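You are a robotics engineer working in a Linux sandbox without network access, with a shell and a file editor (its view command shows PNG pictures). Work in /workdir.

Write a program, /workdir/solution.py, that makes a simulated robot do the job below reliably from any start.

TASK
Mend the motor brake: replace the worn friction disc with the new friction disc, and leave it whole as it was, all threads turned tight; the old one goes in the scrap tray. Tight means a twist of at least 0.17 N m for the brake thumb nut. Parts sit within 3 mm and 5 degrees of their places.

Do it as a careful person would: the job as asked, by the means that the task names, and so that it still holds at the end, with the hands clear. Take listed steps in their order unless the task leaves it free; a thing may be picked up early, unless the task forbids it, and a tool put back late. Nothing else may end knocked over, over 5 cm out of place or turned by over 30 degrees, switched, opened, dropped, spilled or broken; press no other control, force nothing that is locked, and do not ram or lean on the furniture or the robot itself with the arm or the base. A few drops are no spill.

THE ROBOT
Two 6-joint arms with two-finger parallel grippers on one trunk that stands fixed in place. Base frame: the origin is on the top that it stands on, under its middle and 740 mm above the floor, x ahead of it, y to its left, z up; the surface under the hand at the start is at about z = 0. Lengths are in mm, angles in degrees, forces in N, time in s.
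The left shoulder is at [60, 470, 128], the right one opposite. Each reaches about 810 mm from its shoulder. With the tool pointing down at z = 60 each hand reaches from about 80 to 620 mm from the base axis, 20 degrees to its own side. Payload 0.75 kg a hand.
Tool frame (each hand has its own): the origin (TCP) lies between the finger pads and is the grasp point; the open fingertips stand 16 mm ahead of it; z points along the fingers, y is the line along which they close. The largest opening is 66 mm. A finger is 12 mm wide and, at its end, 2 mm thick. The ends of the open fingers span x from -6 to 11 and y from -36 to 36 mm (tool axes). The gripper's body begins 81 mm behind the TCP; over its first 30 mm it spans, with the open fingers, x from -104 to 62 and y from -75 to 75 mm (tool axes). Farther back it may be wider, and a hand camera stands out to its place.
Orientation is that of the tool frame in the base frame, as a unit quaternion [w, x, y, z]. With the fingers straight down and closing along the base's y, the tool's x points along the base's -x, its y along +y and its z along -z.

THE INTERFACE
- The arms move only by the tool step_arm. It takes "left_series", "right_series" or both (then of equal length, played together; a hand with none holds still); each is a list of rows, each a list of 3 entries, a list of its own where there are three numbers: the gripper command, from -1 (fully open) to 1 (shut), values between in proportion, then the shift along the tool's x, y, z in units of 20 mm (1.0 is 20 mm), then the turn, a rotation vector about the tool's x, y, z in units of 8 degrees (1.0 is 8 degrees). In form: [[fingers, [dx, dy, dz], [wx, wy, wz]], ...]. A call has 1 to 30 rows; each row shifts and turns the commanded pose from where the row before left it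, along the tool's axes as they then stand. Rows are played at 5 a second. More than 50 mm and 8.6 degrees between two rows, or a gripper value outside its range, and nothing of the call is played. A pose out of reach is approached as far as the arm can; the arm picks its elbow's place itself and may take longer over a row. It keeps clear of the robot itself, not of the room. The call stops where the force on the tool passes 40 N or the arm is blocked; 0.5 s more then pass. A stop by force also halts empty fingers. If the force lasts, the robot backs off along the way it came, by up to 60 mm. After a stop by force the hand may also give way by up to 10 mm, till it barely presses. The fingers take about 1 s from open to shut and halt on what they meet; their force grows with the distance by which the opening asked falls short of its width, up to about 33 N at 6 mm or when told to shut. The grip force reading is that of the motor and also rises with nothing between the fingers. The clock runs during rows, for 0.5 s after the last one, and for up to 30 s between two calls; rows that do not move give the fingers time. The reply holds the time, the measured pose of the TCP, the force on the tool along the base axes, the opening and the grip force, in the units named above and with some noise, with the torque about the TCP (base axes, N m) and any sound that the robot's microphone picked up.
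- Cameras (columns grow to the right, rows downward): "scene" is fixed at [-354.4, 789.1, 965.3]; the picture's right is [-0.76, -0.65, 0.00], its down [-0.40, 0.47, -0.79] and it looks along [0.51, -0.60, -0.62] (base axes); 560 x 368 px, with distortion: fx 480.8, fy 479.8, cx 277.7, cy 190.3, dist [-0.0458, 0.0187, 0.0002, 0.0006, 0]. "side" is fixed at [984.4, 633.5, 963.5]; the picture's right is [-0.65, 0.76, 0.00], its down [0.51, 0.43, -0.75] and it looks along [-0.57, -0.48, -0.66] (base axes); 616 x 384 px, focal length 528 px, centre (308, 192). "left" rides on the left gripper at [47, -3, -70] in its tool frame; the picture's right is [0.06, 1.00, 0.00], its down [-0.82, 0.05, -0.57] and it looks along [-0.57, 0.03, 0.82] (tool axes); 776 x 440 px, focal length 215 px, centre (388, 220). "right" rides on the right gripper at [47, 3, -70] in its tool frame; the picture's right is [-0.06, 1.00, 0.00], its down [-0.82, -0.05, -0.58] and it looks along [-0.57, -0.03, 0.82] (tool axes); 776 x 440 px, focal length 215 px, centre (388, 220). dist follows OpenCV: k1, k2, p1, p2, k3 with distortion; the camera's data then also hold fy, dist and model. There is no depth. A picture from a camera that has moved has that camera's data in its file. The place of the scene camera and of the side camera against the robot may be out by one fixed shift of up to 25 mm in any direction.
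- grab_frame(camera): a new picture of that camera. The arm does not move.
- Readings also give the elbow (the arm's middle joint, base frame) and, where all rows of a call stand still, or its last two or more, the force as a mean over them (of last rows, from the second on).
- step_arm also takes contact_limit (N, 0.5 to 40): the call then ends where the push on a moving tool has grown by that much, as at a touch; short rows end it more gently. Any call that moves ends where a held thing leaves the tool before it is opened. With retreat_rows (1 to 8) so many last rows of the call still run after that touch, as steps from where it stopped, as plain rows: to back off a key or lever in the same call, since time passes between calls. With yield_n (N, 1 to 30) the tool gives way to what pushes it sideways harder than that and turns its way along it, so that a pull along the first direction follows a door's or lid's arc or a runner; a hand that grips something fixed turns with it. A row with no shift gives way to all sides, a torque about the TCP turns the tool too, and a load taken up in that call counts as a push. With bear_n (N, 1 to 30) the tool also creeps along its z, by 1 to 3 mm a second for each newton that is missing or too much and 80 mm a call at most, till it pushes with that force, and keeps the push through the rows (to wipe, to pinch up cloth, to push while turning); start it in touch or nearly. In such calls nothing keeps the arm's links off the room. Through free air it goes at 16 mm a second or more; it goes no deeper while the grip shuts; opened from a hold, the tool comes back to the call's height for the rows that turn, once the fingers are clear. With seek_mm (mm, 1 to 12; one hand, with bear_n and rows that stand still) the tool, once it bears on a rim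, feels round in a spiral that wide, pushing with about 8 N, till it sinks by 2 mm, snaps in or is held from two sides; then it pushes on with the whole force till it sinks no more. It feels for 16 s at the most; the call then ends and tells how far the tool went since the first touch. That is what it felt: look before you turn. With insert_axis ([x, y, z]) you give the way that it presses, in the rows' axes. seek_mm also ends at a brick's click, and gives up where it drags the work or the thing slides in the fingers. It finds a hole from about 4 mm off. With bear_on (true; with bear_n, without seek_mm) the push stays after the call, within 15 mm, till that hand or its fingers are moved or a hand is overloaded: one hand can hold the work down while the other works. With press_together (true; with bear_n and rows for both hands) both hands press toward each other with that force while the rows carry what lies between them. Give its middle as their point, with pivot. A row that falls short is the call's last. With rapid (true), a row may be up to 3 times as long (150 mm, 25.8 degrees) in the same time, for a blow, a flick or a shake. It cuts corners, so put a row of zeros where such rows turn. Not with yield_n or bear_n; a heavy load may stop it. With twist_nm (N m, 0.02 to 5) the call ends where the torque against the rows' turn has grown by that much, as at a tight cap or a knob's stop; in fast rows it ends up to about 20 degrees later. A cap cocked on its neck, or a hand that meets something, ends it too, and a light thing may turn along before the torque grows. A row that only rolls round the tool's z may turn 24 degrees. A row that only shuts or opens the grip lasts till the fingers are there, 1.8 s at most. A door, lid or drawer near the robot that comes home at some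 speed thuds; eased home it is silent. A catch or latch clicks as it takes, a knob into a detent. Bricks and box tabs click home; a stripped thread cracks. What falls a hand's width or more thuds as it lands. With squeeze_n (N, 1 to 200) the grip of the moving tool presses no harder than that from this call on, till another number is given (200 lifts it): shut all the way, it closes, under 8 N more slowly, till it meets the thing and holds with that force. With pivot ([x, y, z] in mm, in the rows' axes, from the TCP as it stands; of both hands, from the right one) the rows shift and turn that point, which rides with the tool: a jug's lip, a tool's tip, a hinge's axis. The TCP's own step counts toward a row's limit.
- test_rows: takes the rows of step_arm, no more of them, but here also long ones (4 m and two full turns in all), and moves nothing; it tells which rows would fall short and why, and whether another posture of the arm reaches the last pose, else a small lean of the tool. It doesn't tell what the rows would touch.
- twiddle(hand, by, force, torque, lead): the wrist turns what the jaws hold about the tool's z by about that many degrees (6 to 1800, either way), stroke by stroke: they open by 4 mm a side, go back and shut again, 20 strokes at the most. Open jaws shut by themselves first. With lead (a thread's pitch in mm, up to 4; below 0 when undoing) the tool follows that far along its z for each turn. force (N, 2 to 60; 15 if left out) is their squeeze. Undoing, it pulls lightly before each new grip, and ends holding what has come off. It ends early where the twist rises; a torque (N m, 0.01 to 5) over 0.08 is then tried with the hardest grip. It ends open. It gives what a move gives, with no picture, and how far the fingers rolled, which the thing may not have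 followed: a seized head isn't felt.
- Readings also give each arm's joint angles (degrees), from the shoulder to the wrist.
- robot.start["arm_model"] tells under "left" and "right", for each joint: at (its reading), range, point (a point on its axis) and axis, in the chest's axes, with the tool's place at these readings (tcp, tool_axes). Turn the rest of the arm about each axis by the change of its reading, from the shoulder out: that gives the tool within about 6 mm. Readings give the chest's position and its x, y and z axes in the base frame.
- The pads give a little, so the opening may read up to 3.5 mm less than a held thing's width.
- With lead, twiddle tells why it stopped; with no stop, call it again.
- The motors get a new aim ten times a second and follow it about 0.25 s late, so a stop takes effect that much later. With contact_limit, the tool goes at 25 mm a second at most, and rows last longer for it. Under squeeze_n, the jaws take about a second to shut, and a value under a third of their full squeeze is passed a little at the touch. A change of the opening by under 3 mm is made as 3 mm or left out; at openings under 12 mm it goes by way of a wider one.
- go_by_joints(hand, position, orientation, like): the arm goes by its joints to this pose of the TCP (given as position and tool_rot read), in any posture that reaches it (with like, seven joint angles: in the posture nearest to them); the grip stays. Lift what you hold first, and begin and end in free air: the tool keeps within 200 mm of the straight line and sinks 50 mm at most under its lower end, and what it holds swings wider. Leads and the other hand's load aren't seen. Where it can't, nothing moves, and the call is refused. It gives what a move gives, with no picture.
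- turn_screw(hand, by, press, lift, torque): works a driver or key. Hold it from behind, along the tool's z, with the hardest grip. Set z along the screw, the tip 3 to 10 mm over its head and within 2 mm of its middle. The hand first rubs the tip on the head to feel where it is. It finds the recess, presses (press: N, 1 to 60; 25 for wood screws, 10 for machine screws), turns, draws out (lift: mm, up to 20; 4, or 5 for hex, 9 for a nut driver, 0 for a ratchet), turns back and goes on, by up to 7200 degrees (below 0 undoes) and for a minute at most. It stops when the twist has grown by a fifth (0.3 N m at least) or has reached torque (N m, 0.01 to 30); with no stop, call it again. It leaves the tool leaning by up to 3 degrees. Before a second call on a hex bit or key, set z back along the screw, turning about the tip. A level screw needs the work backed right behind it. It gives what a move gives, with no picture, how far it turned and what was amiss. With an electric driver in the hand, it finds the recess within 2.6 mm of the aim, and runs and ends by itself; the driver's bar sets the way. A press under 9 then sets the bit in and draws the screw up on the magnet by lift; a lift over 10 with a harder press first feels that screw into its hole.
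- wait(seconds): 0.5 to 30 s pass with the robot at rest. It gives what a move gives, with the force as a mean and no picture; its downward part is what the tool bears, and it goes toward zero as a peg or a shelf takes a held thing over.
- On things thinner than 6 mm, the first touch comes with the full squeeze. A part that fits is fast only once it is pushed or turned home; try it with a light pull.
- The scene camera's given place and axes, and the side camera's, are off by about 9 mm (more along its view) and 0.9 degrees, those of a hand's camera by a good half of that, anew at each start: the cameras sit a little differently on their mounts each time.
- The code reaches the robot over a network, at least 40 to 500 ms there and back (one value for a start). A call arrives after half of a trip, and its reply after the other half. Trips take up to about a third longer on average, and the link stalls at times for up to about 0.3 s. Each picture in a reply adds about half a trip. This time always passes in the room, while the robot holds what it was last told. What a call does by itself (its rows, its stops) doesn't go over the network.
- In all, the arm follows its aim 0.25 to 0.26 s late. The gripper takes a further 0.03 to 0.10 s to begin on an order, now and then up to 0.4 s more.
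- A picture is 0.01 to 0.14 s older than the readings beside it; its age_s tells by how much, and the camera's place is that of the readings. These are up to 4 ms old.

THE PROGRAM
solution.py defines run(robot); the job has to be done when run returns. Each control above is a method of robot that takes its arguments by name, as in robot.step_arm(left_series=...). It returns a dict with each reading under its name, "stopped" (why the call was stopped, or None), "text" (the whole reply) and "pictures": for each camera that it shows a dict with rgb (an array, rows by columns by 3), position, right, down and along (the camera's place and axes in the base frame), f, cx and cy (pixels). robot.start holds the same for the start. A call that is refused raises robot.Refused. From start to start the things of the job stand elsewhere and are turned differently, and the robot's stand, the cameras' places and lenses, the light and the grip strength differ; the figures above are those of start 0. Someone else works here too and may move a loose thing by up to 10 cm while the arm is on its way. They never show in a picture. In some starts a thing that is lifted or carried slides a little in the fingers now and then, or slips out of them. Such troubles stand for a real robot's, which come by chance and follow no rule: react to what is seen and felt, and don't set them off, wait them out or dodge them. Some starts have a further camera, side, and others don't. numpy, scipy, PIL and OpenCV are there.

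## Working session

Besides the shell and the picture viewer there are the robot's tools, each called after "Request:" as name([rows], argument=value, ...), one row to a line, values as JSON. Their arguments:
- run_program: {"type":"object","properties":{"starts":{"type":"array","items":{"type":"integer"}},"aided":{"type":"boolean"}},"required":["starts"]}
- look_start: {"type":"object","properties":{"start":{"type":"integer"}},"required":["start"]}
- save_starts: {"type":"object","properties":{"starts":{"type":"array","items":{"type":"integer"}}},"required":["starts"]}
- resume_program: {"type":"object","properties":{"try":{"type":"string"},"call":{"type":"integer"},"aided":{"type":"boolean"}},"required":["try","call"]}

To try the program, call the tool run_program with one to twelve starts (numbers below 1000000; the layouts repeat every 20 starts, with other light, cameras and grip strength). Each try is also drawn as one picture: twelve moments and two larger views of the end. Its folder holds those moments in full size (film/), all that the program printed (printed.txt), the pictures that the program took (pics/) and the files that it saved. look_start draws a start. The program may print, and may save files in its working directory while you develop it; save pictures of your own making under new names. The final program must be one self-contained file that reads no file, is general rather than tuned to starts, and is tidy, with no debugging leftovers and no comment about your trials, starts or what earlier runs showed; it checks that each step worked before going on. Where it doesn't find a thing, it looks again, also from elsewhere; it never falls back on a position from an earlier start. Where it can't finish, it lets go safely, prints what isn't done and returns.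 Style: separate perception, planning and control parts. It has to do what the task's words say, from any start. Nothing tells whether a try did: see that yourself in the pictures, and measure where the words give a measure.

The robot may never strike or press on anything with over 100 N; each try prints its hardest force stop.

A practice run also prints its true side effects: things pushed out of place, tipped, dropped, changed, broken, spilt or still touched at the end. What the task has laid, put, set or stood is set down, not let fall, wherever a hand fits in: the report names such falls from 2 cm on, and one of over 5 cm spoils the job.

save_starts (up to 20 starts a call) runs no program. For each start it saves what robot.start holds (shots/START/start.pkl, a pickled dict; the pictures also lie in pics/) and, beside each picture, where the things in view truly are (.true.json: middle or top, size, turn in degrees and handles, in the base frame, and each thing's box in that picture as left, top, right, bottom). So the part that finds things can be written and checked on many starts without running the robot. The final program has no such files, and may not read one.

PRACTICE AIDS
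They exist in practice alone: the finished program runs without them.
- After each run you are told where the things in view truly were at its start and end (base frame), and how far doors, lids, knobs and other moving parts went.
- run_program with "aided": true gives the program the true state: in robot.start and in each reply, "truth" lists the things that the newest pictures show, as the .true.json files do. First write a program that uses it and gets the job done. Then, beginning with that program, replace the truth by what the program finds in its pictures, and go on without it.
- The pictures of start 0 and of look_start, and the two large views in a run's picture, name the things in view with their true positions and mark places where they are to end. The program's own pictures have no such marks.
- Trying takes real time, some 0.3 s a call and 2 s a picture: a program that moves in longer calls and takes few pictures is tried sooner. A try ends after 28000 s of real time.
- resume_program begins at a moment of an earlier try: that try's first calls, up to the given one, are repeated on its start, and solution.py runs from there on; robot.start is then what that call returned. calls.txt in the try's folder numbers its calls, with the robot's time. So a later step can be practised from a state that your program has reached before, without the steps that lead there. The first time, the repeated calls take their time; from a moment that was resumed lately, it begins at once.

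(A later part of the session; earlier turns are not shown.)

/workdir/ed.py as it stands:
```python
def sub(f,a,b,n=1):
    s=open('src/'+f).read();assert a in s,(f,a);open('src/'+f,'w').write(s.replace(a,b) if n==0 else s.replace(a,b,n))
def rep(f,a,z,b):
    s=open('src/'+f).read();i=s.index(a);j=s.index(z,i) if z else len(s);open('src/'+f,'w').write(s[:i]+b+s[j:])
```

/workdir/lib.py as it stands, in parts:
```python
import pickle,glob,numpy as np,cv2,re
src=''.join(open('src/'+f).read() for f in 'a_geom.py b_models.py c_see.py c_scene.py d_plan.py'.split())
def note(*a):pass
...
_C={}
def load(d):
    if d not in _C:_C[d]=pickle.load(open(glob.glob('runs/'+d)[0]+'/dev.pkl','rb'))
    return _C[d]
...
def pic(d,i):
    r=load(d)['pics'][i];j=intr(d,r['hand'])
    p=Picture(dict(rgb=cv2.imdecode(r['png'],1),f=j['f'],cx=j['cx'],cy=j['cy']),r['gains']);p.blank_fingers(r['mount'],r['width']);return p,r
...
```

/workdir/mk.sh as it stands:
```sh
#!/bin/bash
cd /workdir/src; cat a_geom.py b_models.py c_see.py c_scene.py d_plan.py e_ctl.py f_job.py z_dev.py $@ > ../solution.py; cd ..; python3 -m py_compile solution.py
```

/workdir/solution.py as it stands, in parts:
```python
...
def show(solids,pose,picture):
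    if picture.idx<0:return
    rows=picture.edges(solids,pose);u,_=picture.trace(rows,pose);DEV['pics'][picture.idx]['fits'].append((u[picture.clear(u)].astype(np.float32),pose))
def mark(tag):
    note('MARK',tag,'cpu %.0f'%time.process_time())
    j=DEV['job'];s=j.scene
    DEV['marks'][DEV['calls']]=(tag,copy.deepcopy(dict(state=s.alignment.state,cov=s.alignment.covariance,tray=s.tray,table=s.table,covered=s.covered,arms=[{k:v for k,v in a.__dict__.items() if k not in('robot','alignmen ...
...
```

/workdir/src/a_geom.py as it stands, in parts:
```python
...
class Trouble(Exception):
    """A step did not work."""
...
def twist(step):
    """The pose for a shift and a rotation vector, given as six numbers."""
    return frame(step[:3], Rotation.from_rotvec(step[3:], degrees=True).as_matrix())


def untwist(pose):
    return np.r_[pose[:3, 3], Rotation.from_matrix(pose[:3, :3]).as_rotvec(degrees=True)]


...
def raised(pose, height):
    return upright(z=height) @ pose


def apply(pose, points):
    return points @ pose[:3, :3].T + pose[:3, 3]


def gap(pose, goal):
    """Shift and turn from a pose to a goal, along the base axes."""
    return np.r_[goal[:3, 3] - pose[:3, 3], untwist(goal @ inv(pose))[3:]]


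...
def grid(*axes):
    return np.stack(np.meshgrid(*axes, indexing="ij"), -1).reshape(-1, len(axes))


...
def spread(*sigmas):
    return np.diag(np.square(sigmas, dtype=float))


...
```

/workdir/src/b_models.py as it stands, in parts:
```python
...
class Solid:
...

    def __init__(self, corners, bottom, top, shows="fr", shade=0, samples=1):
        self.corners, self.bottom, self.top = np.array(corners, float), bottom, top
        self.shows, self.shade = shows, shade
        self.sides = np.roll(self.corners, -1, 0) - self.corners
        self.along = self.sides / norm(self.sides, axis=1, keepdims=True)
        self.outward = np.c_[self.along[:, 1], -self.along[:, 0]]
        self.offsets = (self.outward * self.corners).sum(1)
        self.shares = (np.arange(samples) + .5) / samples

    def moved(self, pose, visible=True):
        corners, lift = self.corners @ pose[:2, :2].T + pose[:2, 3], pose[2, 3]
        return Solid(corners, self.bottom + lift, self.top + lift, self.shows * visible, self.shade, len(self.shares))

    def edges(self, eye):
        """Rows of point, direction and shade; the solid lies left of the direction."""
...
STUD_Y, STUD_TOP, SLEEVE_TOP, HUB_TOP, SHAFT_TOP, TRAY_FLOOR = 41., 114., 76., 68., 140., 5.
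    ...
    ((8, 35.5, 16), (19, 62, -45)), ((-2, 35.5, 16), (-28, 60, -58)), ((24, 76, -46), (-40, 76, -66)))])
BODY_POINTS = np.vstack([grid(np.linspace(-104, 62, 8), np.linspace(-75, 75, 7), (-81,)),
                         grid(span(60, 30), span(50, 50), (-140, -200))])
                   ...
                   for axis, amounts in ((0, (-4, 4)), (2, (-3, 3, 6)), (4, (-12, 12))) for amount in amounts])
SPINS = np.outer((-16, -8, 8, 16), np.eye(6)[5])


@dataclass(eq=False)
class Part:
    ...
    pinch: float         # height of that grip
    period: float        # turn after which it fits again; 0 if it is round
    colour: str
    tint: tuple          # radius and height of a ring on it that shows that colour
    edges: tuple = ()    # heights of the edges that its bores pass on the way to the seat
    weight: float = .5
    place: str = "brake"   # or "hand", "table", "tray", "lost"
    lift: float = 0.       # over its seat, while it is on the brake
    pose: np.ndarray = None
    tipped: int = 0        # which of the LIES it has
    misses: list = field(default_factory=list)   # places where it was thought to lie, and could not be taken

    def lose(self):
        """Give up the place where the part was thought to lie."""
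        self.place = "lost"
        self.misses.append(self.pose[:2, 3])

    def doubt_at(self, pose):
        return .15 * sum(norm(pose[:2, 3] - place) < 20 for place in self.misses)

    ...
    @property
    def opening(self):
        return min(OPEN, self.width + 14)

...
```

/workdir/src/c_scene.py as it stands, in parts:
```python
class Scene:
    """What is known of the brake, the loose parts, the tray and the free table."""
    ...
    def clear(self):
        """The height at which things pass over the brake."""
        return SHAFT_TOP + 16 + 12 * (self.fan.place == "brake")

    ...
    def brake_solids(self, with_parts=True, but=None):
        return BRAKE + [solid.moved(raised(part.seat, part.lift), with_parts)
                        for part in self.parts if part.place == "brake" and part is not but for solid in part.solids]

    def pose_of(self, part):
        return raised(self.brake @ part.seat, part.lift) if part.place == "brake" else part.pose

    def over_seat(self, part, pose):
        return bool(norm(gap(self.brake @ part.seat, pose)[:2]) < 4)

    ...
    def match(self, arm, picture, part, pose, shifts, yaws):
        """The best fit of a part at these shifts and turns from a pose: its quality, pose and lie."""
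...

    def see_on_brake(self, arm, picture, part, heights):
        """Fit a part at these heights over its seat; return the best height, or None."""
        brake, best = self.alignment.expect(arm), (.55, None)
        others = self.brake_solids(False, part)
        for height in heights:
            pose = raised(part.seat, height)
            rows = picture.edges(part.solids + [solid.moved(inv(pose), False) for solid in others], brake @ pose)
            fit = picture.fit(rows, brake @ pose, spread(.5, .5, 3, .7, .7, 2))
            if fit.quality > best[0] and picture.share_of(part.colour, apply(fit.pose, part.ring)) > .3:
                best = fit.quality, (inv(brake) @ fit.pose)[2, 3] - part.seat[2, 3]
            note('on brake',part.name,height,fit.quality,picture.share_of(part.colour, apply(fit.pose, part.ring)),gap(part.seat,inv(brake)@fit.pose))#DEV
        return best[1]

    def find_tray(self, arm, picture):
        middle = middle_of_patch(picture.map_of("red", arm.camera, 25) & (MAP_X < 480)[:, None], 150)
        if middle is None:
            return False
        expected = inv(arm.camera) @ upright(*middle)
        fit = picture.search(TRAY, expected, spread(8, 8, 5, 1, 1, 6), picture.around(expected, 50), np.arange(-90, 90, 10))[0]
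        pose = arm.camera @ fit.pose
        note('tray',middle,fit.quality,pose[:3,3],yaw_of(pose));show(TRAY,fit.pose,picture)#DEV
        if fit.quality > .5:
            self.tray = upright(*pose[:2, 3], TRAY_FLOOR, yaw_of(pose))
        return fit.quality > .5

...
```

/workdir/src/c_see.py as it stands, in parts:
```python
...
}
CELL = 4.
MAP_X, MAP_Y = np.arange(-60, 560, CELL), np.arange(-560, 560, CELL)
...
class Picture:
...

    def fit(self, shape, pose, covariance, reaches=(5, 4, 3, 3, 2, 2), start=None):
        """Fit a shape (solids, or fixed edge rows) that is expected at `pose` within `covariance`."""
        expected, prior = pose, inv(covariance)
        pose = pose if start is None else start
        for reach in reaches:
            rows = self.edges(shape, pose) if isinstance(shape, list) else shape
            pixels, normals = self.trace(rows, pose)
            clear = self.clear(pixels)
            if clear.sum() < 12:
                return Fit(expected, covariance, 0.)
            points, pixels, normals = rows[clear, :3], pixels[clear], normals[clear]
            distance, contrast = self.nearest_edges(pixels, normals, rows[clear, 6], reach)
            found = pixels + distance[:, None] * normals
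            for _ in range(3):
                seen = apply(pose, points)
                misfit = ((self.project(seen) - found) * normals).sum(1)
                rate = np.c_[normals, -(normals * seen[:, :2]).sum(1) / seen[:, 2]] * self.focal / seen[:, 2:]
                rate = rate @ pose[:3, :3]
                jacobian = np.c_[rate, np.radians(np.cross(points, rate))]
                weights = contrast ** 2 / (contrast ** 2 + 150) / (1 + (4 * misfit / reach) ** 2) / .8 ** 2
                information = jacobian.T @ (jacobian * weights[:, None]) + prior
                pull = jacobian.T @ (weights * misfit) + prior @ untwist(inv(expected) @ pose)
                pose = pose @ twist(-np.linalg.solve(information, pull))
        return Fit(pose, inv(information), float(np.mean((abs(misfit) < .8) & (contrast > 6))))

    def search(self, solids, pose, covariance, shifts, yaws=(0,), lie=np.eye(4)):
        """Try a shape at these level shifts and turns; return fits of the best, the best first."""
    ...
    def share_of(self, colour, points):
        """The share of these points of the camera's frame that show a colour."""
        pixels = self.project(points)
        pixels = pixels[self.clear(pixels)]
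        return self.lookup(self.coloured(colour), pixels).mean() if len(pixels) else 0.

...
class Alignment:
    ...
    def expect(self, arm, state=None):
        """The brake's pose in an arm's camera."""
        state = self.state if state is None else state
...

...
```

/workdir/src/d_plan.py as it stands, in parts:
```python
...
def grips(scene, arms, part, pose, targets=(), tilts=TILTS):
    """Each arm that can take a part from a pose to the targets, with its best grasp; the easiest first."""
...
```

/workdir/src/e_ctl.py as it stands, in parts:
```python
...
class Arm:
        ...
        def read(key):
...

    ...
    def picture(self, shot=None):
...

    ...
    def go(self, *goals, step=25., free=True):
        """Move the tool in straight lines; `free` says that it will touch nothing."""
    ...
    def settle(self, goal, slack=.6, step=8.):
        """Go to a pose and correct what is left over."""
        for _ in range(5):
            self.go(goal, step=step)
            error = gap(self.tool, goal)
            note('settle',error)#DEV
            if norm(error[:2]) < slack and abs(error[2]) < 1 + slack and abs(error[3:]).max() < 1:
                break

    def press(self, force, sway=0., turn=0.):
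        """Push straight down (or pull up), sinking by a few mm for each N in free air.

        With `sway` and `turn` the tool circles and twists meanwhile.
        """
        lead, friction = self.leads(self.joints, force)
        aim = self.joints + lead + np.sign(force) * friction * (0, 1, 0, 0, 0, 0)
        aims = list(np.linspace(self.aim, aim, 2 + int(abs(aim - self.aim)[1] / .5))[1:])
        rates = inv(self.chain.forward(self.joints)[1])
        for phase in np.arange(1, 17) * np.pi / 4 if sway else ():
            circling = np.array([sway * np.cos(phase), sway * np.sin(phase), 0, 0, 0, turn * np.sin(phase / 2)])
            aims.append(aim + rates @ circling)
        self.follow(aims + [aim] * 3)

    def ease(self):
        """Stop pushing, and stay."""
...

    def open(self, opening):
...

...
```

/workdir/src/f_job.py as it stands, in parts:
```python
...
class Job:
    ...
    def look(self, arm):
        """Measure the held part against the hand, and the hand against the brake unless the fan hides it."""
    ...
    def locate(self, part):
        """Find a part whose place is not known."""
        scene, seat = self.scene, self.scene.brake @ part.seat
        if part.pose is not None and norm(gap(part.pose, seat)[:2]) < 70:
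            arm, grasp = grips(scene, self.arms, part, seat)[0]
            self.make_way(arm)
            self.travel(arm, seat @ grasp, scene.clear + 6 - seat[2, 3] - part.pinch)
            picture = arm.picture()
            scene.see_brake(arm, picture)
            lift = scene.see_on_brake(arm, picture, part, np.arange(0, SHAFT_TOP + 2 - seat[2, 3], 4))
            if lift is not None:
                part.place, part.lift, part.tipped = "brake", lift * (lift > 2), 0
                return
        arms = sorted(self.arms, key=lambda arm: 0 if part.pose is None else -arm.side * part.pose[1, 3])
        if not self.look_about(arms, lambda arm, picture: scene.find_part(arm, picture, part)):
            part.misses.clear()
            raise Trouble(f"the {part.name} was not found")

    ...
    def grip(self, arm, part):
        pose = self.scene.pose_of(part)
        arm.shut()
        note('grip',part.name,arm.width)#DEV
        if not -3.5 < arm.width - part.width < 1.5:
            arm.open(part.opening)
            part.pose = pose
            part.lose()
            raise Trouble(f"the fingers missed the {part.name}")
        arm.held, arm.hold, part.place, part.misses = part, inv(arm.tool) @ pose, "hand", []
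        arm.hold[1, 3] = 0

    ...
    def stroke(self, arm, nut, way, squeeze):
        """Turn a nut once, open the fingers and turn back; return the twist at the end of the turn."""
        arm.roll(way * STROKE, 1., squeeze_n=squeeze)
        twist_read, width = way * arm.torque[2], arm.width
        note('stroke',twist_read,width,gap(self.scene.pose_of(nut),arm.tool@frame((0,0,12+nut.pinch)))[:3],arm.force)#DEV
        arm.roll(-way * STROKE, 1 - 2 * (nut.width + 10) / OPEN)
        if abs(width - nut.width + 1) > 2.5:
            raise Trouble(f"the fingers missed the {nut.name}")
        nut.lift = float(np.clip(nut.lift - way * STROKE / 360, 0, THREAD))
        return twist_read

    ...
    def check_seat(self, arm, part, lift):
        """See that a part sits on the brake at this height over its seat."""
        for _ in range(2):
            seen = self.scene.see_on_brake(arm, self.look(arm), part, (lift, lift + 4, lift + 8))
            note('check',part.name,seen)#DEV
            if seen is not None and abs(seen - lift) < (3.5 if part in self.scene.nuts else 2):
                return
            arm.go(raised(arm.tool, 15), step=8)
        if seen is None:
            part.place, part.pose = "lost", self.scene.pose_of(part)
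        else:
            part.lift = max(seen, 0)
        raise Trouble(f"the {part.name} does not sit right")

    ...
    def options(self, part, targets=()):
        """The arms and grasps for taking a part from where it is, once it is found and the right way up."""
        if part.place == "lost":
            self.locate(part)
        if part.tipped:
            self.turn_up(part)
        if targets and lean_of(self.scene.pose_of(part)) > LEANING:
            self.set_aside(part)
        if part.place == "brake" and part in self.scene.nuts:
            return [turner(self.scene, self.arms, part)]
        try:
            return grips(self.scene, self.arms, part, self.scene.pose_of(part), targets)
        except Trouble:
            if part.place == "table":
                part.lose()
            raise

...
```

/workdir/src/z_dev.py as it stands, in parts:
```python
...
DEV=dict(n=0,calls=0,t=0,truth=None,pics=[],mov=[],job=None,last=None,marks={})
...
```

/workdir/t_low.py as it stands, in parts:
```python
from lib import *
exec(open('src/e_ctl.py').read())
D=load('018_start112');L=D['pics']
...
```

View /workdir/v/a.png

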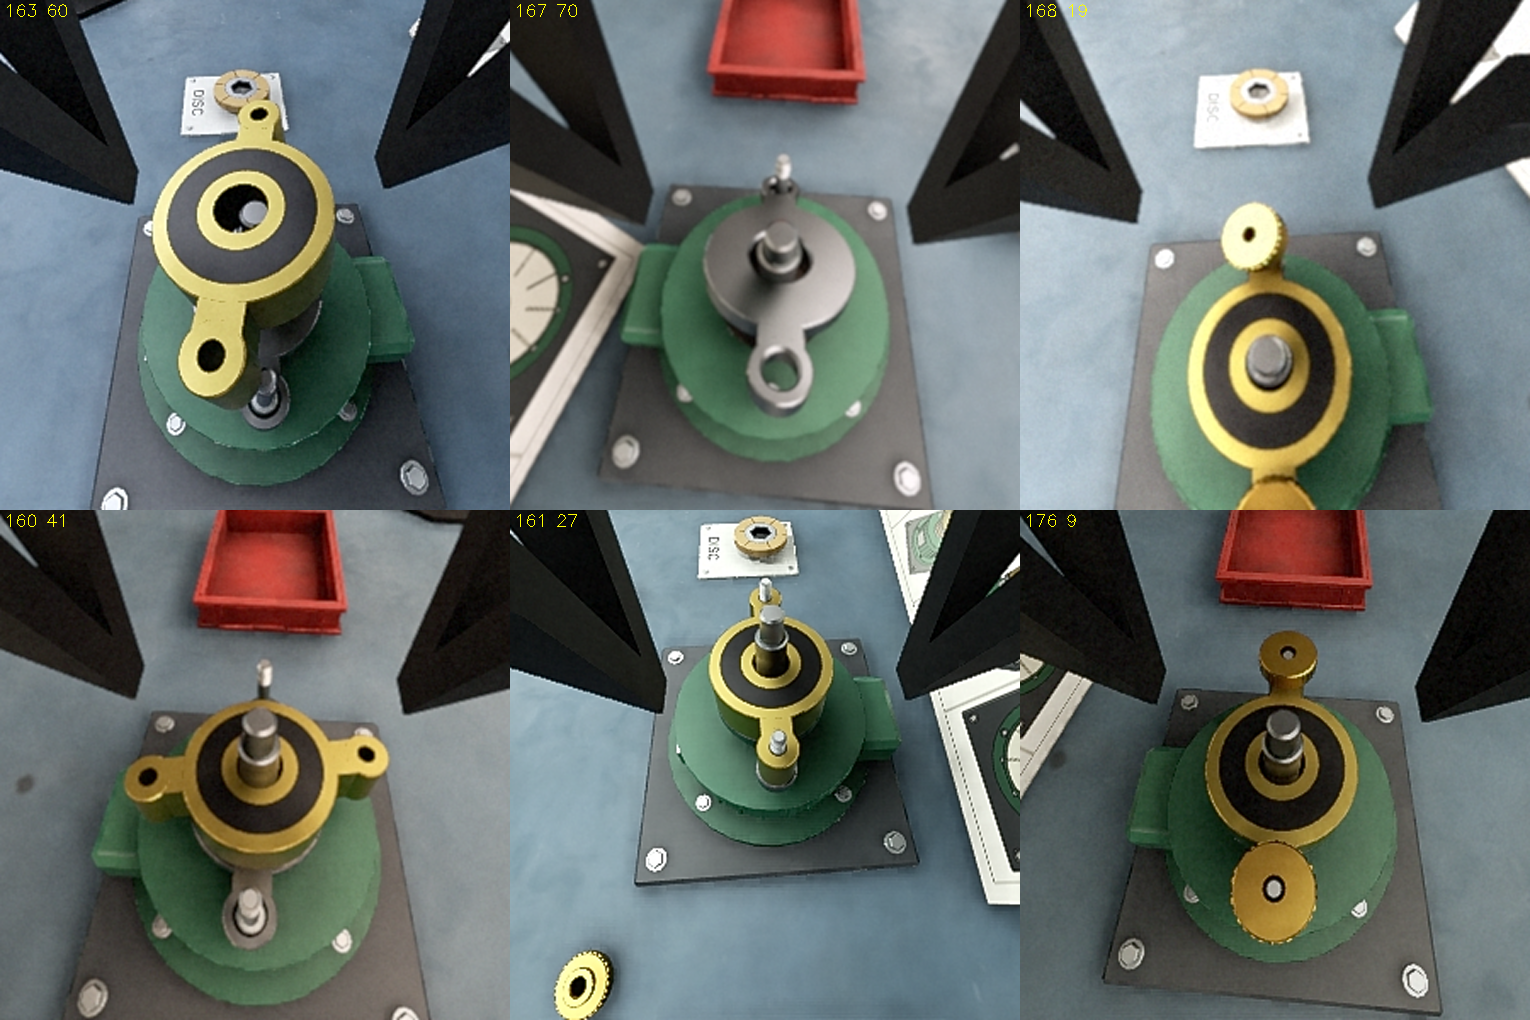

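```bash
cd /workdir; python3 - <<'E'
from ed import *
rep('c_scene.py','''    def see_on_brake(''','''    def find_tray''','''    def see_on_brake(self, arm, picture, part, heights, askew=False):
        """Fit a part at these heights over its seat; return its best pose relative to the seat, or None."""
        brake, others = self.alignment.expect(arm), self.brake_solids(False, part)
        doubt, reaches = (spread(3, 3, 4, 8, 8, 8), (9, 7, 5, 4, 3, 2, 2)) if askew else (spread(.5, .5, 3, .7, .7, 2), REACHES)
        best = .55 + .1 * askew + part.doubt_at(self.brake @ part.seat), None
        for height in heights:
            pose = raised(part.seat, height)
            rows = picture.edges(part.solids + [solid.moved(inv(pose), False) for solid in others], brake @ pose)
            for skew in SKEWS if askew else [np.zeros(6)]:
                fit = picture.fit(rows, brake @ pose @ twist(skew), doubt, reaches)
                seen = inv(brake @ part.seat) @ fit.pose
                if fit.quality > best[0] and seen[2, 3] > -2 and picture.share_of(part.colour, apply(fit.pose, part.ring)) > .3:
                    best = fit.quality, seen
                if fit.quality>.45:note('on brake',part.name,height,fit.quality,picture.share_of(part.colour, apply(fit.pose, part.ring)),untwist(seen),askew)#DEV
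        return best[1]

    def find_on_brake(self, arm, picture, part):
        """Look for a part that has fallen back onto the brake."""
        for askew in (False, True):
            seen = self.see_on_brake(arm, picture, part, np.arange(0, SHAFT_TOP + 2 - part.seat[2, 3], 4), askew)
            if seen is not None:
                part.place, part.tipped, part.lift = "brake", 0, seen[2, 3] * (seen[2, 3] > 2)
                part.skew = raised(seen, -part.lift) if askew else np.eye(4)
                return True
        return False

''')
sub('c_scene.py','''raised(self.brake @ part.seat, part.lift) if''','''raised(self.brake @ part.seat, part.lift) @ part.skew if''')
sub('c_scene.py','''norm(gap(self.brake @ part.seat, pose)[:2]) < 4)''','''norm(gap(self.brake @ part.seat, pose)[:2]) < 10)''')
sub('c_see.py','''reaches=(5, 4, 3, 3, 2, 2), start''','''reaches=REACHES, start''')
sub('c_see.py','''CELL = 4.''','''REACHES = (5, 4, 3, 3, 2, 2)   # pixels within which edges are sought, in each round of a fit
CELL = 4.''')
sub('b_models.py','''SPINS = np.outer((-16, -8, 8, 16), np.eye(6)[5])
''','''SPINS = np.outer((-16, -8, 8, 16), np.eye(6)[5])
# Twists by which a part may be lodged askew on the brake.
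SKEWS = np.c_[np.zeros((9, 3)), grid((-18, 0, 18), (0,), (-15, 0, 15))]
''')
sub('b_models.py','''    pose: np.ndarray = None
''','''    skew: np.ndarray = field(default_factory=upright)   # how it is lodged there
    pose: np.ndarray = None
''')
sub('b_models.py','''grid(np.linspace(-104, 62, 8), np.linspace(-75, 75, 7), (-81,))''','''grid(np.linspace(-104, 62, 15), np.linspace(-75, 75, 14), (-81,))''')
rep('f_job.py','''            lift = scene.see_on_brake(arm, picture, part, np''','''        arms = sorted''','''            if scene.find_on_brake(arm, picture, part):
                return
''')
rep('f_job.py','''            seen = self.scene.see_on_brake''','''        raise Trouble(f"the {part.name} does not sit right")''','''            seen = self.scene.see_on_brake(arm, self.look(arm), part, (lift, lift + 4, lift + 8))
            note('check',part.name,None if seen is None else seen[2,3])#DEV
            if seen is not None and abs(seen[2, 3] - lift) < (3.5 if part in self.scene.nuts else 2):
                return
            arm.go(raised(arm.tool, 15), step=8)
        if seen is None:
            part.place, part.pose = "lost", self.scene.pose_of(part)
        else:
            part.lift = max(seen[2, 3], 0)
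''')
sub('f_job.py','''        arm.held, arm.hold, part.place, part.misses = part, inv(arm.tool) @ pose, "hand", []
''','''        arm.held, arm.hold = part, inv(arm.tool) @ pose
        part.place, part.skew, part.misses = "hand", np.eye(4), []
''')
sub('f_job.py','''            raise Trouble(f"the fingers missed the {nut.name}")
''','''            nut.pose = self.scene.pose_of(nut)
            nut.lose()
            raise Trouble(f"the fingers missed the {nut.name}")
''')
rep('e_ctl.py','''        """Go to a pose and correct what is left over."""''','''    def press(''','''        """Go to a pose and correct what is left over, unless the tool comes to rest on something."""
        for _ in range(5):
            before = self.tool
            self.go(goal, step=step)
            error = gap(self.tool, goal)
            note('settle',error,self.force)#DEV
            if norm(error[:2]) < slack and abs(error[2]) < 1 + slack and abs(error[3:]).max() < 1:
                break
            if error[2] < -2 and gap(before, self.tool)[2] > -.5 and self.force[2] > 12:
                self.missing = np.zeros(6)
                self.ease()
                break

''')
sub('f_job.py','''            return grips(self.scene, self.arms, part, self.scene.pose_of(part), targets)
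''','''            return grips(self.scene, self.arms, part, self.scene.pose_of(part), targets)[::-1 if self.retries % 4 == 3 else 1]
''')
E
cat > t_onb.py <<'E'
from lib import *
import lib,sys,time,types
def note(*a):pass
lib.note=note
def test(d,call,name,i):
    D=load(d);st=D['marks'][min(k for k in D['marks'] if k>=call)][1]
    s=Scene();s.alignment.state,s.tray,s.table,s.covered=st['state'],st['tray'],st['table'],st['covered']
    for p,(pl,po,li,t) in zip(s.parts,st['parts']):p.place,p.pose,p.lift,p.tipped=pl,po,li,t
    part=next(p for p in s.parts if p.name==name);part.place='lost'
    p,r=pic(d,i);cam=r['tool']@r['mount'];s.alignment.expect=lambda arm:inv(cam)@r['brake'];arm=types.SimpleNamespace(camera=cam,hand=r['hand'])
    log=[];lib.note=lambda *a:log.append(a)
    t=time.time();ok=s.find_on_brake(arm,p,part)
    KEY={'fan':'fan','magnet':'magnet','armature':'armature','worn disc':'worn','new disc':'new','left thumb nut':'thumb','right thumb nut':'thumb'}
    tr=[(x['centre'],x.get('tilt',0)) for x in r['truth'] if KEY[name] in x['name'] and 40<x['centre'][2]]
    print(d,i,name,ok,ok and ('%.1f'%part.lift,untwist(part.skew).round(0)),['%.2f'%max([a[3] for a in log if a[-1]==k and a[4]>.3 and a[5][2]>-2]+[0]) for k in(False,True)],tr,'%.1fs'%(time.time()-t),flush=True)
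for d in sorted(glob.glob('runs/027*')):
    L=open(d+'/notes.txt').read().split('\n');last=None;seen=set()
    for l in L:
        w=l.split()
        if len(w)>2 and w[1]=='pic':idx=int(w[2]);call=int(w[0].split('|')[0])
        m=re.match(r'(\d+)\|\d+ INJECTED (\D+) \[',l)
        if m:last=(int(m[1]),m[2])
        if last and ' on brake '+last[1] in l and call<last[0]+14 and last not in seen:seen.add(last);test(d[5:],*last,idx)
    lib._C.clear()
E
python3 t_onb.py
```

```text
027_start160 27 right thumb nut True ('-0.0', array([0., 0., 0., 0., 0., 0.])) ['0.63', '0.00'] [] 0.1s
027_start160 41 magnet True ('0.0', array([0., 0., 0., 0., 0., 0.])) ['0.71', '0.00'] [([295.0, -2.0, 88.0], 0)] 0.3s
027_start161 27 right thumb nut False False ['0.50', '0.63'] [] 0.7s
027_start161 40 magnet True ('-0.0', array([0., 0., 0., 0., 0., 0.])) ['0.95', '0.00'] [([295.0, 1.0, 89.0], 0)] 0.3s
027_start161 59 worn disc True ('0.0', array([0., 0., 0., 0., 0., 0.])) ['0.79', '0.00'] [([295.0, 0.0, 63.0], 0)] 0.2s
027_start162 48 magnet True ('-0.0', array([0., 0., 0., 0., 0., 0.])) ['1.00', '0.00'] [([245.0, -1.0, 89.0], 0)] 0.3s
027_start162 58 armature False False ['0.00', '0.55'] [] 2.1s
027_start162 68 worn disc True ('0.0', array([0., 0., 0., 0., 0., 0.])) ['0.97', '0.00'] [([245.0, 0.0, 63.0], 0)] 0.2s
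027_start163 60 magnet True ('37.7', array([ -0.,   1.,   0.,   1.,  -9., -13.])) ['0.00', '0.98'] [([292.0, 1.0, 126.0], 9)] 2.3s
027_start163 84 armature True ('-0.0', array([0., 0., 0., 0., 0., 0.])) ['0.82', '0.00'] [([295.0, 0.0, 71.0], 0)] 0.2s
027_start163 93 worn disc True ('-0.0', array([0., 0., 0., 0., 0., 0.])) ['0.82', '0.00'] [([295.0, 0.0, 63.0], 0)] 0.2s
027_start164 37 left thumb nut False False ['0.00', '0.50'] [([295.0, -41.0, 109.0], 0)] 0.7s
027_start164 64 magnet True ('-0.0', array([0., 0., 0., 0., 0., 0.])) ['0.95', '0.00'] [([295.0, 0.0, 89.0], 0)] 0.3s
027_start164 74 armature True ('-0.0', array([0., 0., 0., 0., 0., 0.])) ['0.79', '0.00'] [([295.0, 0.0, 71.0], 0)] 0.3s
027_start164 83 worn disc True ('0.0', array([0., 0., 0., 0., 0., 0.])) ['0.90', '0.00'] [([295.0, 0.0, 63.0], 0)] 0.2s
027_start165 37 left thumb nut False False ['0.00', '0.00'] [([245.0, 9.0, 109.0], 0)] 0.7s
027_start165 58 magnet False False ['0.00', '0.00'] [] 2.4s
027_start165 67 armature True ('-0.0', array([0., 0., 0., 0., 0., 0.])) ['0.87', '0.00'] [] 0.2s
027_start165 77 worn disc True ('0.0', array([0., 0., 0., 0., 0., 0.])) ['0.79', '0.00'] [] 0.2s
027_start166 19 left thumb nut False False ['0.00', '0.00'] [] 0.7s
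027_start166 44 magnet True ('-0.0', array([0., 0., 0., 0., 0., 0.])) ['0.98', '0.00'] [([295.0, -50.0, 89.0], 0)] 0.3s
027_start166 53 armature True ('-0.0', array([0., 0., 0., 0., 0., 0.])) ['0.76', '0.00'] [([295.0, -50.0, 71.0], 0)] 0.3s
027_start166 63 worn disc False False ['0.00', '0.53'] [] 1.9s
027_start167 22 left thumb nut False False ['0.00', '0.00'] [] 0.7s
027_start167 39 right thumb nut False False ['0.00', '0.00'] [] 0.7s
027_start167 56 magnet True ('0.0', array([0., 0., 0., 0., 0., 0.])) ['0.93', '0.00'] [([195.0, 100.0, 89.0], 0)] 0.3s
027_start167 70 armature True ('27.8', array([-1., -1.,  0., 23., -3.,  1.])) ['0.00', '0.73'] [([194.0, 97.0, 99.0], 24)] 2.2s
027_start168 9 fan True ('0.0', array([0., 0., 0., 0., 0., 0.])) ['0.82', '0.00'] [([295.0, -50.0, 139.0], 0)] 0.1s
027_start168 19 left thumb nut False False ['0.00', '0.61'] [([293.0, -9.0, 115.0], 25), ([295.0, -91.0, 109.0], 0)] 0.8s
027_start168 37 right thumb nut True ('0.0', array([-0., -0.,  2., 19., -0., 15.])) ['0.00', '0.66'] [([293.0, -9.0, 115.0], 25)] 0.7s
027_start168 51 magnet True ('-0.0', array([0., 0., 0., 0., 0., 0.])) ['0.97', '0.00'] [([295.0, -50.0, 89.0], 0)] 0.3s
027_start168 60 armature True ('0.0', array([0., 0., 0., 0., 0., 0.])) ['0.82', '0.00'] [([295.0, -50.0, 71.0], 0)] 0.2s
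027_start168 69 worn disc True ('0.0', array([0., 0., 0., 0., 0., 0.])) ['0.73', '0.00'] [([295.0, -50.0, 63.0], 0)] 0.2s
027_start169 18 left thumb nut False False ['0.00', '0.55'] [([295.0, -41.0, 109.0], 0)] 0.7s
027_start169 47 magnet True ('-0.0', array([0., 0., 0., 0., 0., 0.])) ['0.92', '0.00'] [([295.0, 0.0, 89.0], 0)] 0.3s
027_start169 56 armature True ('-0.0', array([0., 0., 0., 0., 0., 0.])) ['0.86', '0.00'] [([295.0, 0.0, 71.0], 0)] 0.2s
027_start169 65 worn disc True ('-0.0', array([0., 0., 0., 0., 0., 0.])) ['0.91', '0.00'] [([295.0, 0.0, 63.0], 0)] 0.2s
027_start176 9 fan False False ['0.00', '0.00'] [] 0.5s
027_start176 53 magnet True ('0.0', array([0., 0., 0., 0., 0., 0.])) ['0.94', '0.00'] [] 0.3s
027_start176 62 armature True ('-0.0', array([0., 0., 0., 0., 0., 0.])) ['0.73', '0.00'] [] 0.2s
027_start176 71 worn disc True ('0.0', array([0., 0., 0., 0., 0., 0.])) ['0.87', '0.00'] [] 0.2s
027_start179 36 magnet True ('-0.0', array([0., 0., 0., 0., 0., 0.])) ['0.95', '0.00'] [([195.0, 0.0, 89.0], 0)] 0.3s
027_start179 45 armature True ('-0.0', array([0., 0., 0., 0., 0., 0.])) ['0.78', '0.00'] [([195.0, 0.0, 71.0], 0)] 0.2s
027_start179 54 worn disc True ('0.0', array([0., 0., 0., 0., 0., 0.])) ['0.87', '0.00'] [([195.0, 0.0, 63.0], 0)] 0.2s
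```

```bash
cd /workdir; python3 - <<'E'
from ed import *
sub('c_scene.py','''part, heights, askew=False):''','''part, heights, askew=False, least=.55):''')
sub('c_scene.py','''        best = .55 + .1 * askew + part.doubt_at(self.brake @ part.seat), None
''','''        best = least, None
''')
sub('c_scene.py','''        """Look for a part that has fallen back onto the brake."""
        for askew in (False, True):
            seen = self.see_on_brake(arm, picture, part, np.arange(0, SHAFT_TOP + 2 - part.seat[2, 3], 4), askew)
''','''        """Look for a part that has fallen back onto the brake.  An ear of the magnet looks much like a nut."""
        heights = np.arange(0, SHAFT_TOP + 2 - part.seat[2, 3], 4)
        least = (.67 if part in self.nuts else .55) + part.doubt_at(self.brake @ part.seat)
        for askew in (False, True):
            seen = self.see_on_brake(arm, picture, part, heights, askew, least + .07 * askew)
''')
E
grep -n "INJECTED\|TROUBLE" runs/027_start163/notes.txt | sed -n 10,16p | cut -c1-100;  grep -n "INJECTED\|TROUBLE" runs/027_start167/notes.txt | grep armature| cut -c1-100
python3 res.py 027_start163 452 "s.fan.place='gone';;j.recover();;j.attempt(j.set_aside,s.magnet);;j.attempt(j.refit,s.magnet)"; ./mk.sh x_res.py
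```

```text
510:368|716 TROUBLE the right thumb nut has left the fingers
649:452|872 INJECTED magnet [-24.83 -25.75 191.85]
650:452|872 TROUBLE the magnet has left the fingers
708:466|897 TROUBLE the magnet is not where it was
853:497|973 TROUBLE the magnet is not where it was
1044:522|1047 TROUBLE the magnet is not where it was
1055:540|1078 INJECTED armature [ -0.64   2.98 116.63]
562:442|864 INJECTED armature [ -5.24 -61.65 177.31]
563:442|864 TROUBLE the armature has left the fingers
665:464|919 TROUBLE there is no room to lay down the armature
671:478|938 TROUBLE there is no room to lay down the armature
677:492|957 TROUBLE there is no room to lay down the armature
trouble
```

Request:
resume_program(try="027_start163", call=452, aided=true)

```text
start 163: the program ran to its end; ended at 982 s after 67 calls; force stops 1, the hardest at 46 N; side effects: none; picture: runs/028_start163/film.png
truly, at the start (base frame, mm): new friction disc middle [295.0, 200.0, 17.0], turned -76.0 degrees; brake armature middle [295.0, 0.0, 71.0], turned -90.0 degrees; brake magnet middle [295.0, 0.0, 89.0], turned -90.0 degrees; brake thumb nut middle [295.0, 41.0, 109.0], turned -90.0 degrees; brake thumb nut middle [295.0, -41.0, 109.0], turned -90.0 degrees; white brake fan middle [295.0, 0.0, 138.0], turned -90.0 degrees; worn friction disc middle [295.0, 0.0, 63.0], turned -90.0 degrees; scrap top [295.0, -250.0, 5.0], turned -90.0 degrees; scrap tray middle [295.0, -250.0, 18.0], turned -90.0 degrees; brake leaflet middle [629.0, 117.0, 133.0], turned -79.0 degrees
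truly, at the end (base frame, mm): new friction disc middle [295.0, 200.0, 17.0], turned -76.0 degrees; brake armature middle [295.0, 0.0, 71.0], turned -90.0 degrees; brake magnet middle [295.0, 0.0, 89.0], turned -90.0 degrees; brake thumb nut middle [141.0, 151.0, 7.0], turned -75.0 degrees; brake thumb nut middle [156.0, -126.0, 7.0], turned 150.0 degrees; white brake fan middle [256.0, -158.0, 19.0], turned 119.0 degrees; worn friction disc middle [295.0, 0.0, 63.0], turned -90.0 degrees; scrap top [295.0, -255.0, 5.0], turned -89.0 degrees; scrap tray middle [295.0, -255.0, 18.0], turned -89.0 degrees; brake leaflet middle [629.0, 117.0, 133.0], turned -79.0 degrees
```

```bash
cd /workdir; grep -v "settle\|  match\|on brake\|pic " runs/028_start163/notes.txt | cut -c1-110 | head -14; python3 res.py 027_start167 442 "j.recover();;j.attempt(j.set_aside,s.armature);;j.attempt(j.refit,s.armature)"; ./mk.sh x_res.py
```

```text
460|882 look right 0.59 [-0.1   0.2  -0.01 -0.04 -0.15 -0.03] off [ 1.14 -0.59  0.97 -1.45 -0.35  0.93] [291.1
465|896 look left 0.60 [-0.03 -0.48  0.05 -0.02 -0.15 -0.08] off [-0.05  0.13 -0.76  0.34  1.75  8.42] [291.09
467|898 look left 0.60 [-0.3  -0.04 -0.02 -0.01  0.04  0.03] off [-0.03  0.12 -0.74  0.38  1.75  8.48] [291.07
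472|906 grip magnet 57.60
473|909 lifted 5.67 [-10.9  22.3 -12.6]
474|909 held magnet 0.95 [-1.09  0.23 -1.08 -0.31  0.23  0.14]
474|909 look left 0.92 [-0.04 -0.08  0.14 -0.05  0.01  0.07] off [-0.03  0.09 -0.72  0.41  1.72  8.55] [291.01
478|921 put [ 0.24 -0.34  2.92 -0.04 -0.02 -0.24] [0.4 0.9 2.2]
479|922 put [ 0.46 -1.97  1.66 -0.39 -0.03  0.27] [-0.1  3.9 -0.8]
480|924 put [ 0.26 -2.75  1.06 -0.51 -0.3  -0.15] [0.7 6.3 2. ]
485|929 match magnet 0.98 0 [ 92.2  230.13   0.56   0.     0.     7.51]
485|929 MARK set_aside magnet cpu 6
488|932 match magnet 0.99 0 [ 92.12 230.1    0.94   0.     0.     7.56]
490|934 match magnet 0.98 0 [ 92.03 230.01   0.79   0.     0.     7.52]
trouble
```

Request:
resume_program(try="027_start167", call=442, aided=true)

```text
start 167: the program ran to its end; ended at 1018 s after 88 calls; force stops 0; side effects: bk nut on the floor; picture: runs/029_start167/film.png
truly, at the start (base frame, mm): new friction disc middle [202.0, 303.0, 17.0], turned -76.0 degrees; brake armature middle [195.0, 100.0, 71.0], turned -90.0 degrees; brake magnet middle [195.0, 100.0, 89.0], turned -90.0 degrees; brake thumb nut middle [195.0, 141.0, 109.0], turned -90.0 degrees; brake thumb nut middle [195.0, 59.0, 109.0], turned -90.0 degrees; white brake fan middle [195.0, 100.0, 138.0], turned -90.0 degrees; scrap top [195.0, -150.0, 5.0], turned -90.0 degrees; brake leaflet middle [428.0, 245.0, 133.0], turned -106.0 degrees; hex nut middle [515.0, -503.0, 11.0], turned -80.0 degrees; slot nut middle [515.0, -378.0, 15.0], turned -80.0 degrees; slot nut middle [535.0, -424.0, 15.0], turned -53.0 degrees; hex nut middle [535.0, -549.0, 11.0], turned -53.0 degrees; parts bin middle [565.0, -525.0, 40.0], turned -90.0 degrees; parts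 bin middle [565.0, -400.0, 40.0], turned -90.0 degrees; hex nut middle [575.0, -513.0, 11.0], turned -68.0 degrees; slot nut middle [575.0, -388.0, 15.0], turned -68.0 degrees
truly, at the end (base frame, mm): new friction disc middle [190.0, 347.0, 8.0], turned -65.0 degrees; brake armature middle [195.0, 100.0, 71.0], turned -90.0 degrees; brake magnet middle [279.0, 380.0, 13.0], turned -113.0 degrees; brake thumb nut middle [105.0, 276.0, 7.0], turned 169.0 degrees; brake thumb nut middle [374.0, 5304.0, -728.0], turned -97.0 degrees; white brake fan middle [260.0, 501.0, 16.0], turned 43.0 degrees; worn friction disc middle [195.0, 100.0, 63.0], turned -90.0 degrees; scrap top [195.0, -150.0, 5.0], turned -90.0 degrees; scrap tray middle [195.0, -150.0, 18.0], turned -90.0 degrees; brake leaflet middle [428.0, 245.0, 133.0], turned -106.0 degrees
Trouble: the right arm cannot reach [196.  96. 173.].
```

```bash
cd /workdir; grep -v "settle\|  match\|on brake\|pic " runs/029_start167/notes.txt | cut -c1-110 | head -14; python3 res.py 027_start164 558 "j.recover();;j.attempt(j.refit,s.new)"; ./mk.sh x_res.py
```

```text
451|880 look left 0.63 [-0.04 -0.16 -0.18  0.1  -0.07 -0.02] off [-0.62 -0.23 -0.65  4.2  -0.67  1.7 ] [196.08
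464|907 look right 0.55 [-0.18  0.06 -0.36 -0.02 -0.03  0.15] off [ 1.82  0.57 -0.06 -7.82  2.11 -2.54] [196.1
466|910 look right 0.57 [ 0.51 -0.1   0.25 -0.03  0.   -0.01] off [ 1.76  0.6  -0.17 -7.81  2.22 -2.59] [196.1
472|919 grip armature 57.40
472|919 TROUBLE the right arm cannot reach [196.  96. 173.]
472|919 MARK trouble cpu 5
484|947 put [ 0.91  1.17  2.53  0.34 -0.29  0.01] [-4.3 -4.4  0.9]
485|949 put [ 0.82  0.89 -0.56  0.59 -0.54 -0.11] [5.7 6.3 0. ]
486|950 put [ 0.7   0.91 -1.01  0.34 -0.34 -0.03] [ -8.4 -10.1   1.6]
487|952 put [ 0.82  0.87 -0.74  0.73 -0.44 -0.27] [5.8 6.9 8.1]
492|956 match armature 0.73 0 [ 337.31 -107.76   -3.23   -0.     -0.    -97.94]
492|956 MARK set_aside armature cpu 6
495|962 match armature 0.80 0 [ 339.17 -106.78   -1.85   -0.     -0.    -98.06]
497|964 match armature 0.80 0 [ 338.54 -106.32   -1.38   -0.     -0.    -98.04]
trouble
```

Request:
resume_program(try="027_start164", call=558, aided=true)

```text
start 164: the program ran to its end; ended at 1375 s after 40 calls; force stops 0; side effects: none; picture: runs/030_start164/film.png
truly, at the start (base frame, mm): new friction disc middle [297.0, 198.0, 17.0], turned -76.0 degrees; brake armature middle [295.0, 0.0, 71.0], turned -90.0 degrees; brake magnet middle [295.0, 0.0, 89.0], turned -90.0 degrees; brake thumb nut middle [295.0, 41.0, 109.0], turned -90.0 degrees; brake thumb nut middle [295.0, -41.0, 109.0], turned -90.0 degrees; white brake fan middle [295.0, 0.0, 138.0], turned -90.0 degrees; worn friction disc middle [295.0, 0.0, 63.0], turned -90.0 degrees; scrap top [295.0, -250.0, 5.0], turned -90.0 degrees; scrap tray middle [295.0, -250.0, 18.0], turned -90.0 degrees; brake leaflet middle [542.0, 255.0, 133.0], turned -89.0 degrees
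truly, at the end (base frame, mm): new friction disc middle [295.0, 0.0, 63.0], turned -90.0 degrees; brake armature middle [290.0, 472.0, 4.0], turned 0.0 degrees; brake magnet middle [159.0, 234.0, 13.0], turned -68.0 degrees; brake thumb nut middle [150.0, -120.0, 7.0], turned -100.0 degrees; white brake fan middle [251.0, 340.0, 16.0], turned -128.0 degrees; worn friction disc middle [295.0, -244.0, 10.0], turned -136.0 degrees; scrap top [295.0, -250.0, 5.0], turned -90.0 degrees; scrap tray middle [295.0, -250.0, 18.0], turned -90.0 degrees; brake leaflet middle [542.0, 255.0, 133.0], turned -89.0 degrees
```

```bash
cd /workdir; grep -v "  match\|on brake\|pic " runs/030_start164/notes.txt | cut -c1-110 | head -14; python3 res.py 027_start168 282 "j.recover();;j.attempt(j.set_aside,s.nuts[1])"; ./mk.sh x_res.py
```

```text
567|1312 match new disc 1.00 0 [301.05 115.97   1.73   0.     0.    -0.3 ]
570|1319 match new disc 0.99 0 [299.39 112.74  -0.67   0.     0.     2.59]
572|1323 match new disc 0.96 0 [299.6  113.04  -0.22   0.     0.     2.61]
574|1328 settle [-0.11  0.2  -0.15 -0.08  0.08  0.12] [ 1.9 -2.1  0.4]
576|1332 grip new disc 50.40
579|1338 held new disc 0.89 [-0.47 -0.06  0.13  0.2  -0.06 -0.02]
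579|1338 look left 0.92 [ 0.33 -0.09  0.77 -0.06  0.06  0.05] off [-0.82 -0.88  0.71  1.32  0.77 -3.55] [294.3
581|1341 held new disc 0.87 [-0.07 -0.01  0.09  0.09 -0.15  0.04]
581|1341 look left 0.92 [-0.03 -0.02 -0.11  0.01  0.01  0.02] off [-0.81 -0.88  0.72  1.32  0.76 -3.53] [294.3
582|1344 align 82.00 [-0.39 -0.11 -1.4  -0.04 -0.06  0.09] [ 0.2 -1.9  0.1]
583|1347 press 0.00 79.00 [ 0.4   0.19 77.7   0.8   0.5  -0.05] [-0.5  0.5  2.9]
585|1350 held new disc 0.67 [ 0.22  0.03 -0.37 -0.45  0.84 -0.27]
585|1350 look left 0.65 [-0.23 -0.45 -0.22  0.01  0.01 -0.03] off [-0.76 -0.8   0.63  1.32  0.78 -3.51] [294.4
586|1353 align 10.00 [ 0.54 -0.2   0.86 -0.04  0.09 -0.27] [ 3.2 -4.5 -0.6]
trouble
```

Request:
resume_program(try="027_start168", call=282, aided=true)

```text
start 168: the program ran to its end; ended at 701 s after 90 calls; force stops 0; side effects: none; picture: runs/031_start168/film.png
truly, at the start (base frame, mm): new friction disc middle [294.0, 153.0, 17.0], turned -75.0 degrees; brake armature middle [295.0, -50.0, 71.0], turned -90.0 degrees; brake magnet middle [295.0, -50.0, 89.0], turned -90.0 degrees; brake thumb nut middle [295.0, -9.0, 109.0], turned -90.0 degrees; brake thumb nut middle [295.0, -91.0, 109.0], turned -90.0 degrees; white brake fan middle [295.0, -50.0, 138.0], turned -90.0 degrees; worn friction disc middle [295.0, -50.0, 63.0], turned -90.0 degrees; scrap top [295.0, -300.0, 5.0], turned -90.0 degrees; scrap tray middle [295.0, -300.0, 18.0], turned -90.0 degrees; brake leaflet middle [590.0, 70.0, 133.0], turned -74.0 degrees
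truly, at the end (base frame, mm): new friction disc middle [294.0, 153.0, 17.0], turned -75.0 degrees; brake armature middle [295.0, -50.0, 71.0], turned -90.0 degrees; brake magnet middle [295.0, -50.0, 89.0], turned -90.0 degrees; brake thumb nut middle [293.0, -9.0, 115.0], turned -121.0 degrees; brake thumb nut middle [173.0, -189.0, 7.0], turned -137.0 degrees; white brake fan middle [462.0, -216.0, 16.0], turned -148.0 degrees; worn friction disc middle [295.0, -50.0, 63.0], turned -90.0 degrees; scrap top [295.0, -300.0, 5.0], turned -90.0 degrees; scrap tray middle [295.0, -300.0, 18.0], turned -90.0 degrees
Trouble: the right thumb nut lies another way than it seemed.
```

```bash
cd /workdir; grep -v "  match\|on brake\|pic \|look" runs/031_start168/notes.txt | cut -c1-120 | grep -i "settle\|TROUBLE\|MARK" | head -24
cat > fin.py <<'E'
import re,ast,py_compile
src=''.join(open('src/'+f).read().rstrip('\n')+'\n\n\n' for f in 'a_geom.py b_models.py c_see.py c_scene.py d_plan.py e_ctl.py f_job.py'.split())
src=''.join(l for l in src.splitlines(True) if not l.rstrip().endswith('#DEV')).rstrip('\n')+'\n'
src=re.sub(r'\n{4,}','\n\n\n',src)
open('solution.py','w').write(src);py_compile.compile('solution.py',doraise=True)
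tree=ast.parse(src)
names=[n.id for n in ast.walk(tree) if isinstance(n,ast.Name) and isinstance(n.ctx,ast.Load)]+[n.attr for n in ast.walk(tree) if isinstance(n,ast.Attribute) and isinstance(n.ctx,ast.Load)]
for n in ast.walk(tree):
    if isinstance(n,(ast.FunctionDef,ast.ClassDef)) and n.name not in names and n.name not in('run','__init__'):print('unused',n.name)
    if isinstance(n,ast.Attribute) and isinstance(n.ctx,ast.Store) and n.attr not in names:print('unused attr',n.attr)
    if isinstance(n,ast.FunctionDef):
        used={m.id for m in ast.walk(n) if isinstance(m,ast.Name) and isinstance(m.ctx,ast.Load)}
        for v in {m.id for m in ast.walk(n) if isinstance(m,ast.Name) and isinstance(m.ctx,ast.Store)}|{a.arg for a in n.args.args}:
            if v not in used and v not in('_','self'):print('unused local',n.name,v)
for n in tree.body:
    if isinstance(n,ast.Assign):
        for m in ast.walk(n):
            if isinstance(m,ast.Name) and isinstance(m.ctx,ast.Store) and m.id not in names:print('unused global',m.id)
for w in('note(','show(','mark(','DEV','truth','open('):
    for i,l in enumerate(src.splitlines()):
        if re.search(r'(?<![\w.])'+re.escape(w),l) and 'def open' not in l:print('left',i+1,l)
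print(len(src.splitlines()),'lines; longest',max(map(len,src.splitlines())),'; over 120:',sum(len(l)>120 for l in src.splitlines()))
E
python3 fin.py; awk 'length>120{print FILENAME":"FNR": "length}' solution.py | tr '\n' ' '
```

```text
299|571 TROUBLE the right thumb nut lies another way than it seemed
299|571 MARK trouble cpu 9
315|599 settle [-0.32  0.08 -0.55 -0.04  0.   -0.04] [-1.6 -6.1 -1. ]
326|618 settle [ 0.33 -0.18 -4.37 -0.63 -0.36  0.65] [ -5.3 -13.6  16.4]
327|620 settle [ 0.49 -0.37 -4.38 -0.64 -0.01  0.38] [ -4. -12.  21.]
337|639 settle [ 0.4  -0.13 -1.28 -0.16 -0.05  0.13] [-3.7 -4.3  7.3]
358|678 settle [-0.19 -0.26 -0.13 -0.08  0.06  0.11] [-0.2  0.1 -0.5]
372|701 MARK set_aside right thumb nut cpu 20
unused attr limits
1732 lines; longest 134 ; over 120: 18
solution.py:231: 123 solution.py:241: 133 solution.py:578: 121 solution.py:590: 122 solution.py:591: 125 solution.py:593: 124 solution.py:701: 134 solution.py:720: 125 solution.py:761: 128 solution.py:769: 128 solution.py:790: 127 solution.py:965: 124 solution.py:966: 122 solution.py:969: 123 solution.py:1024: 123 solution.py:1074: 125 solution.py:1417: 121 solution.py:1609: 126 
```

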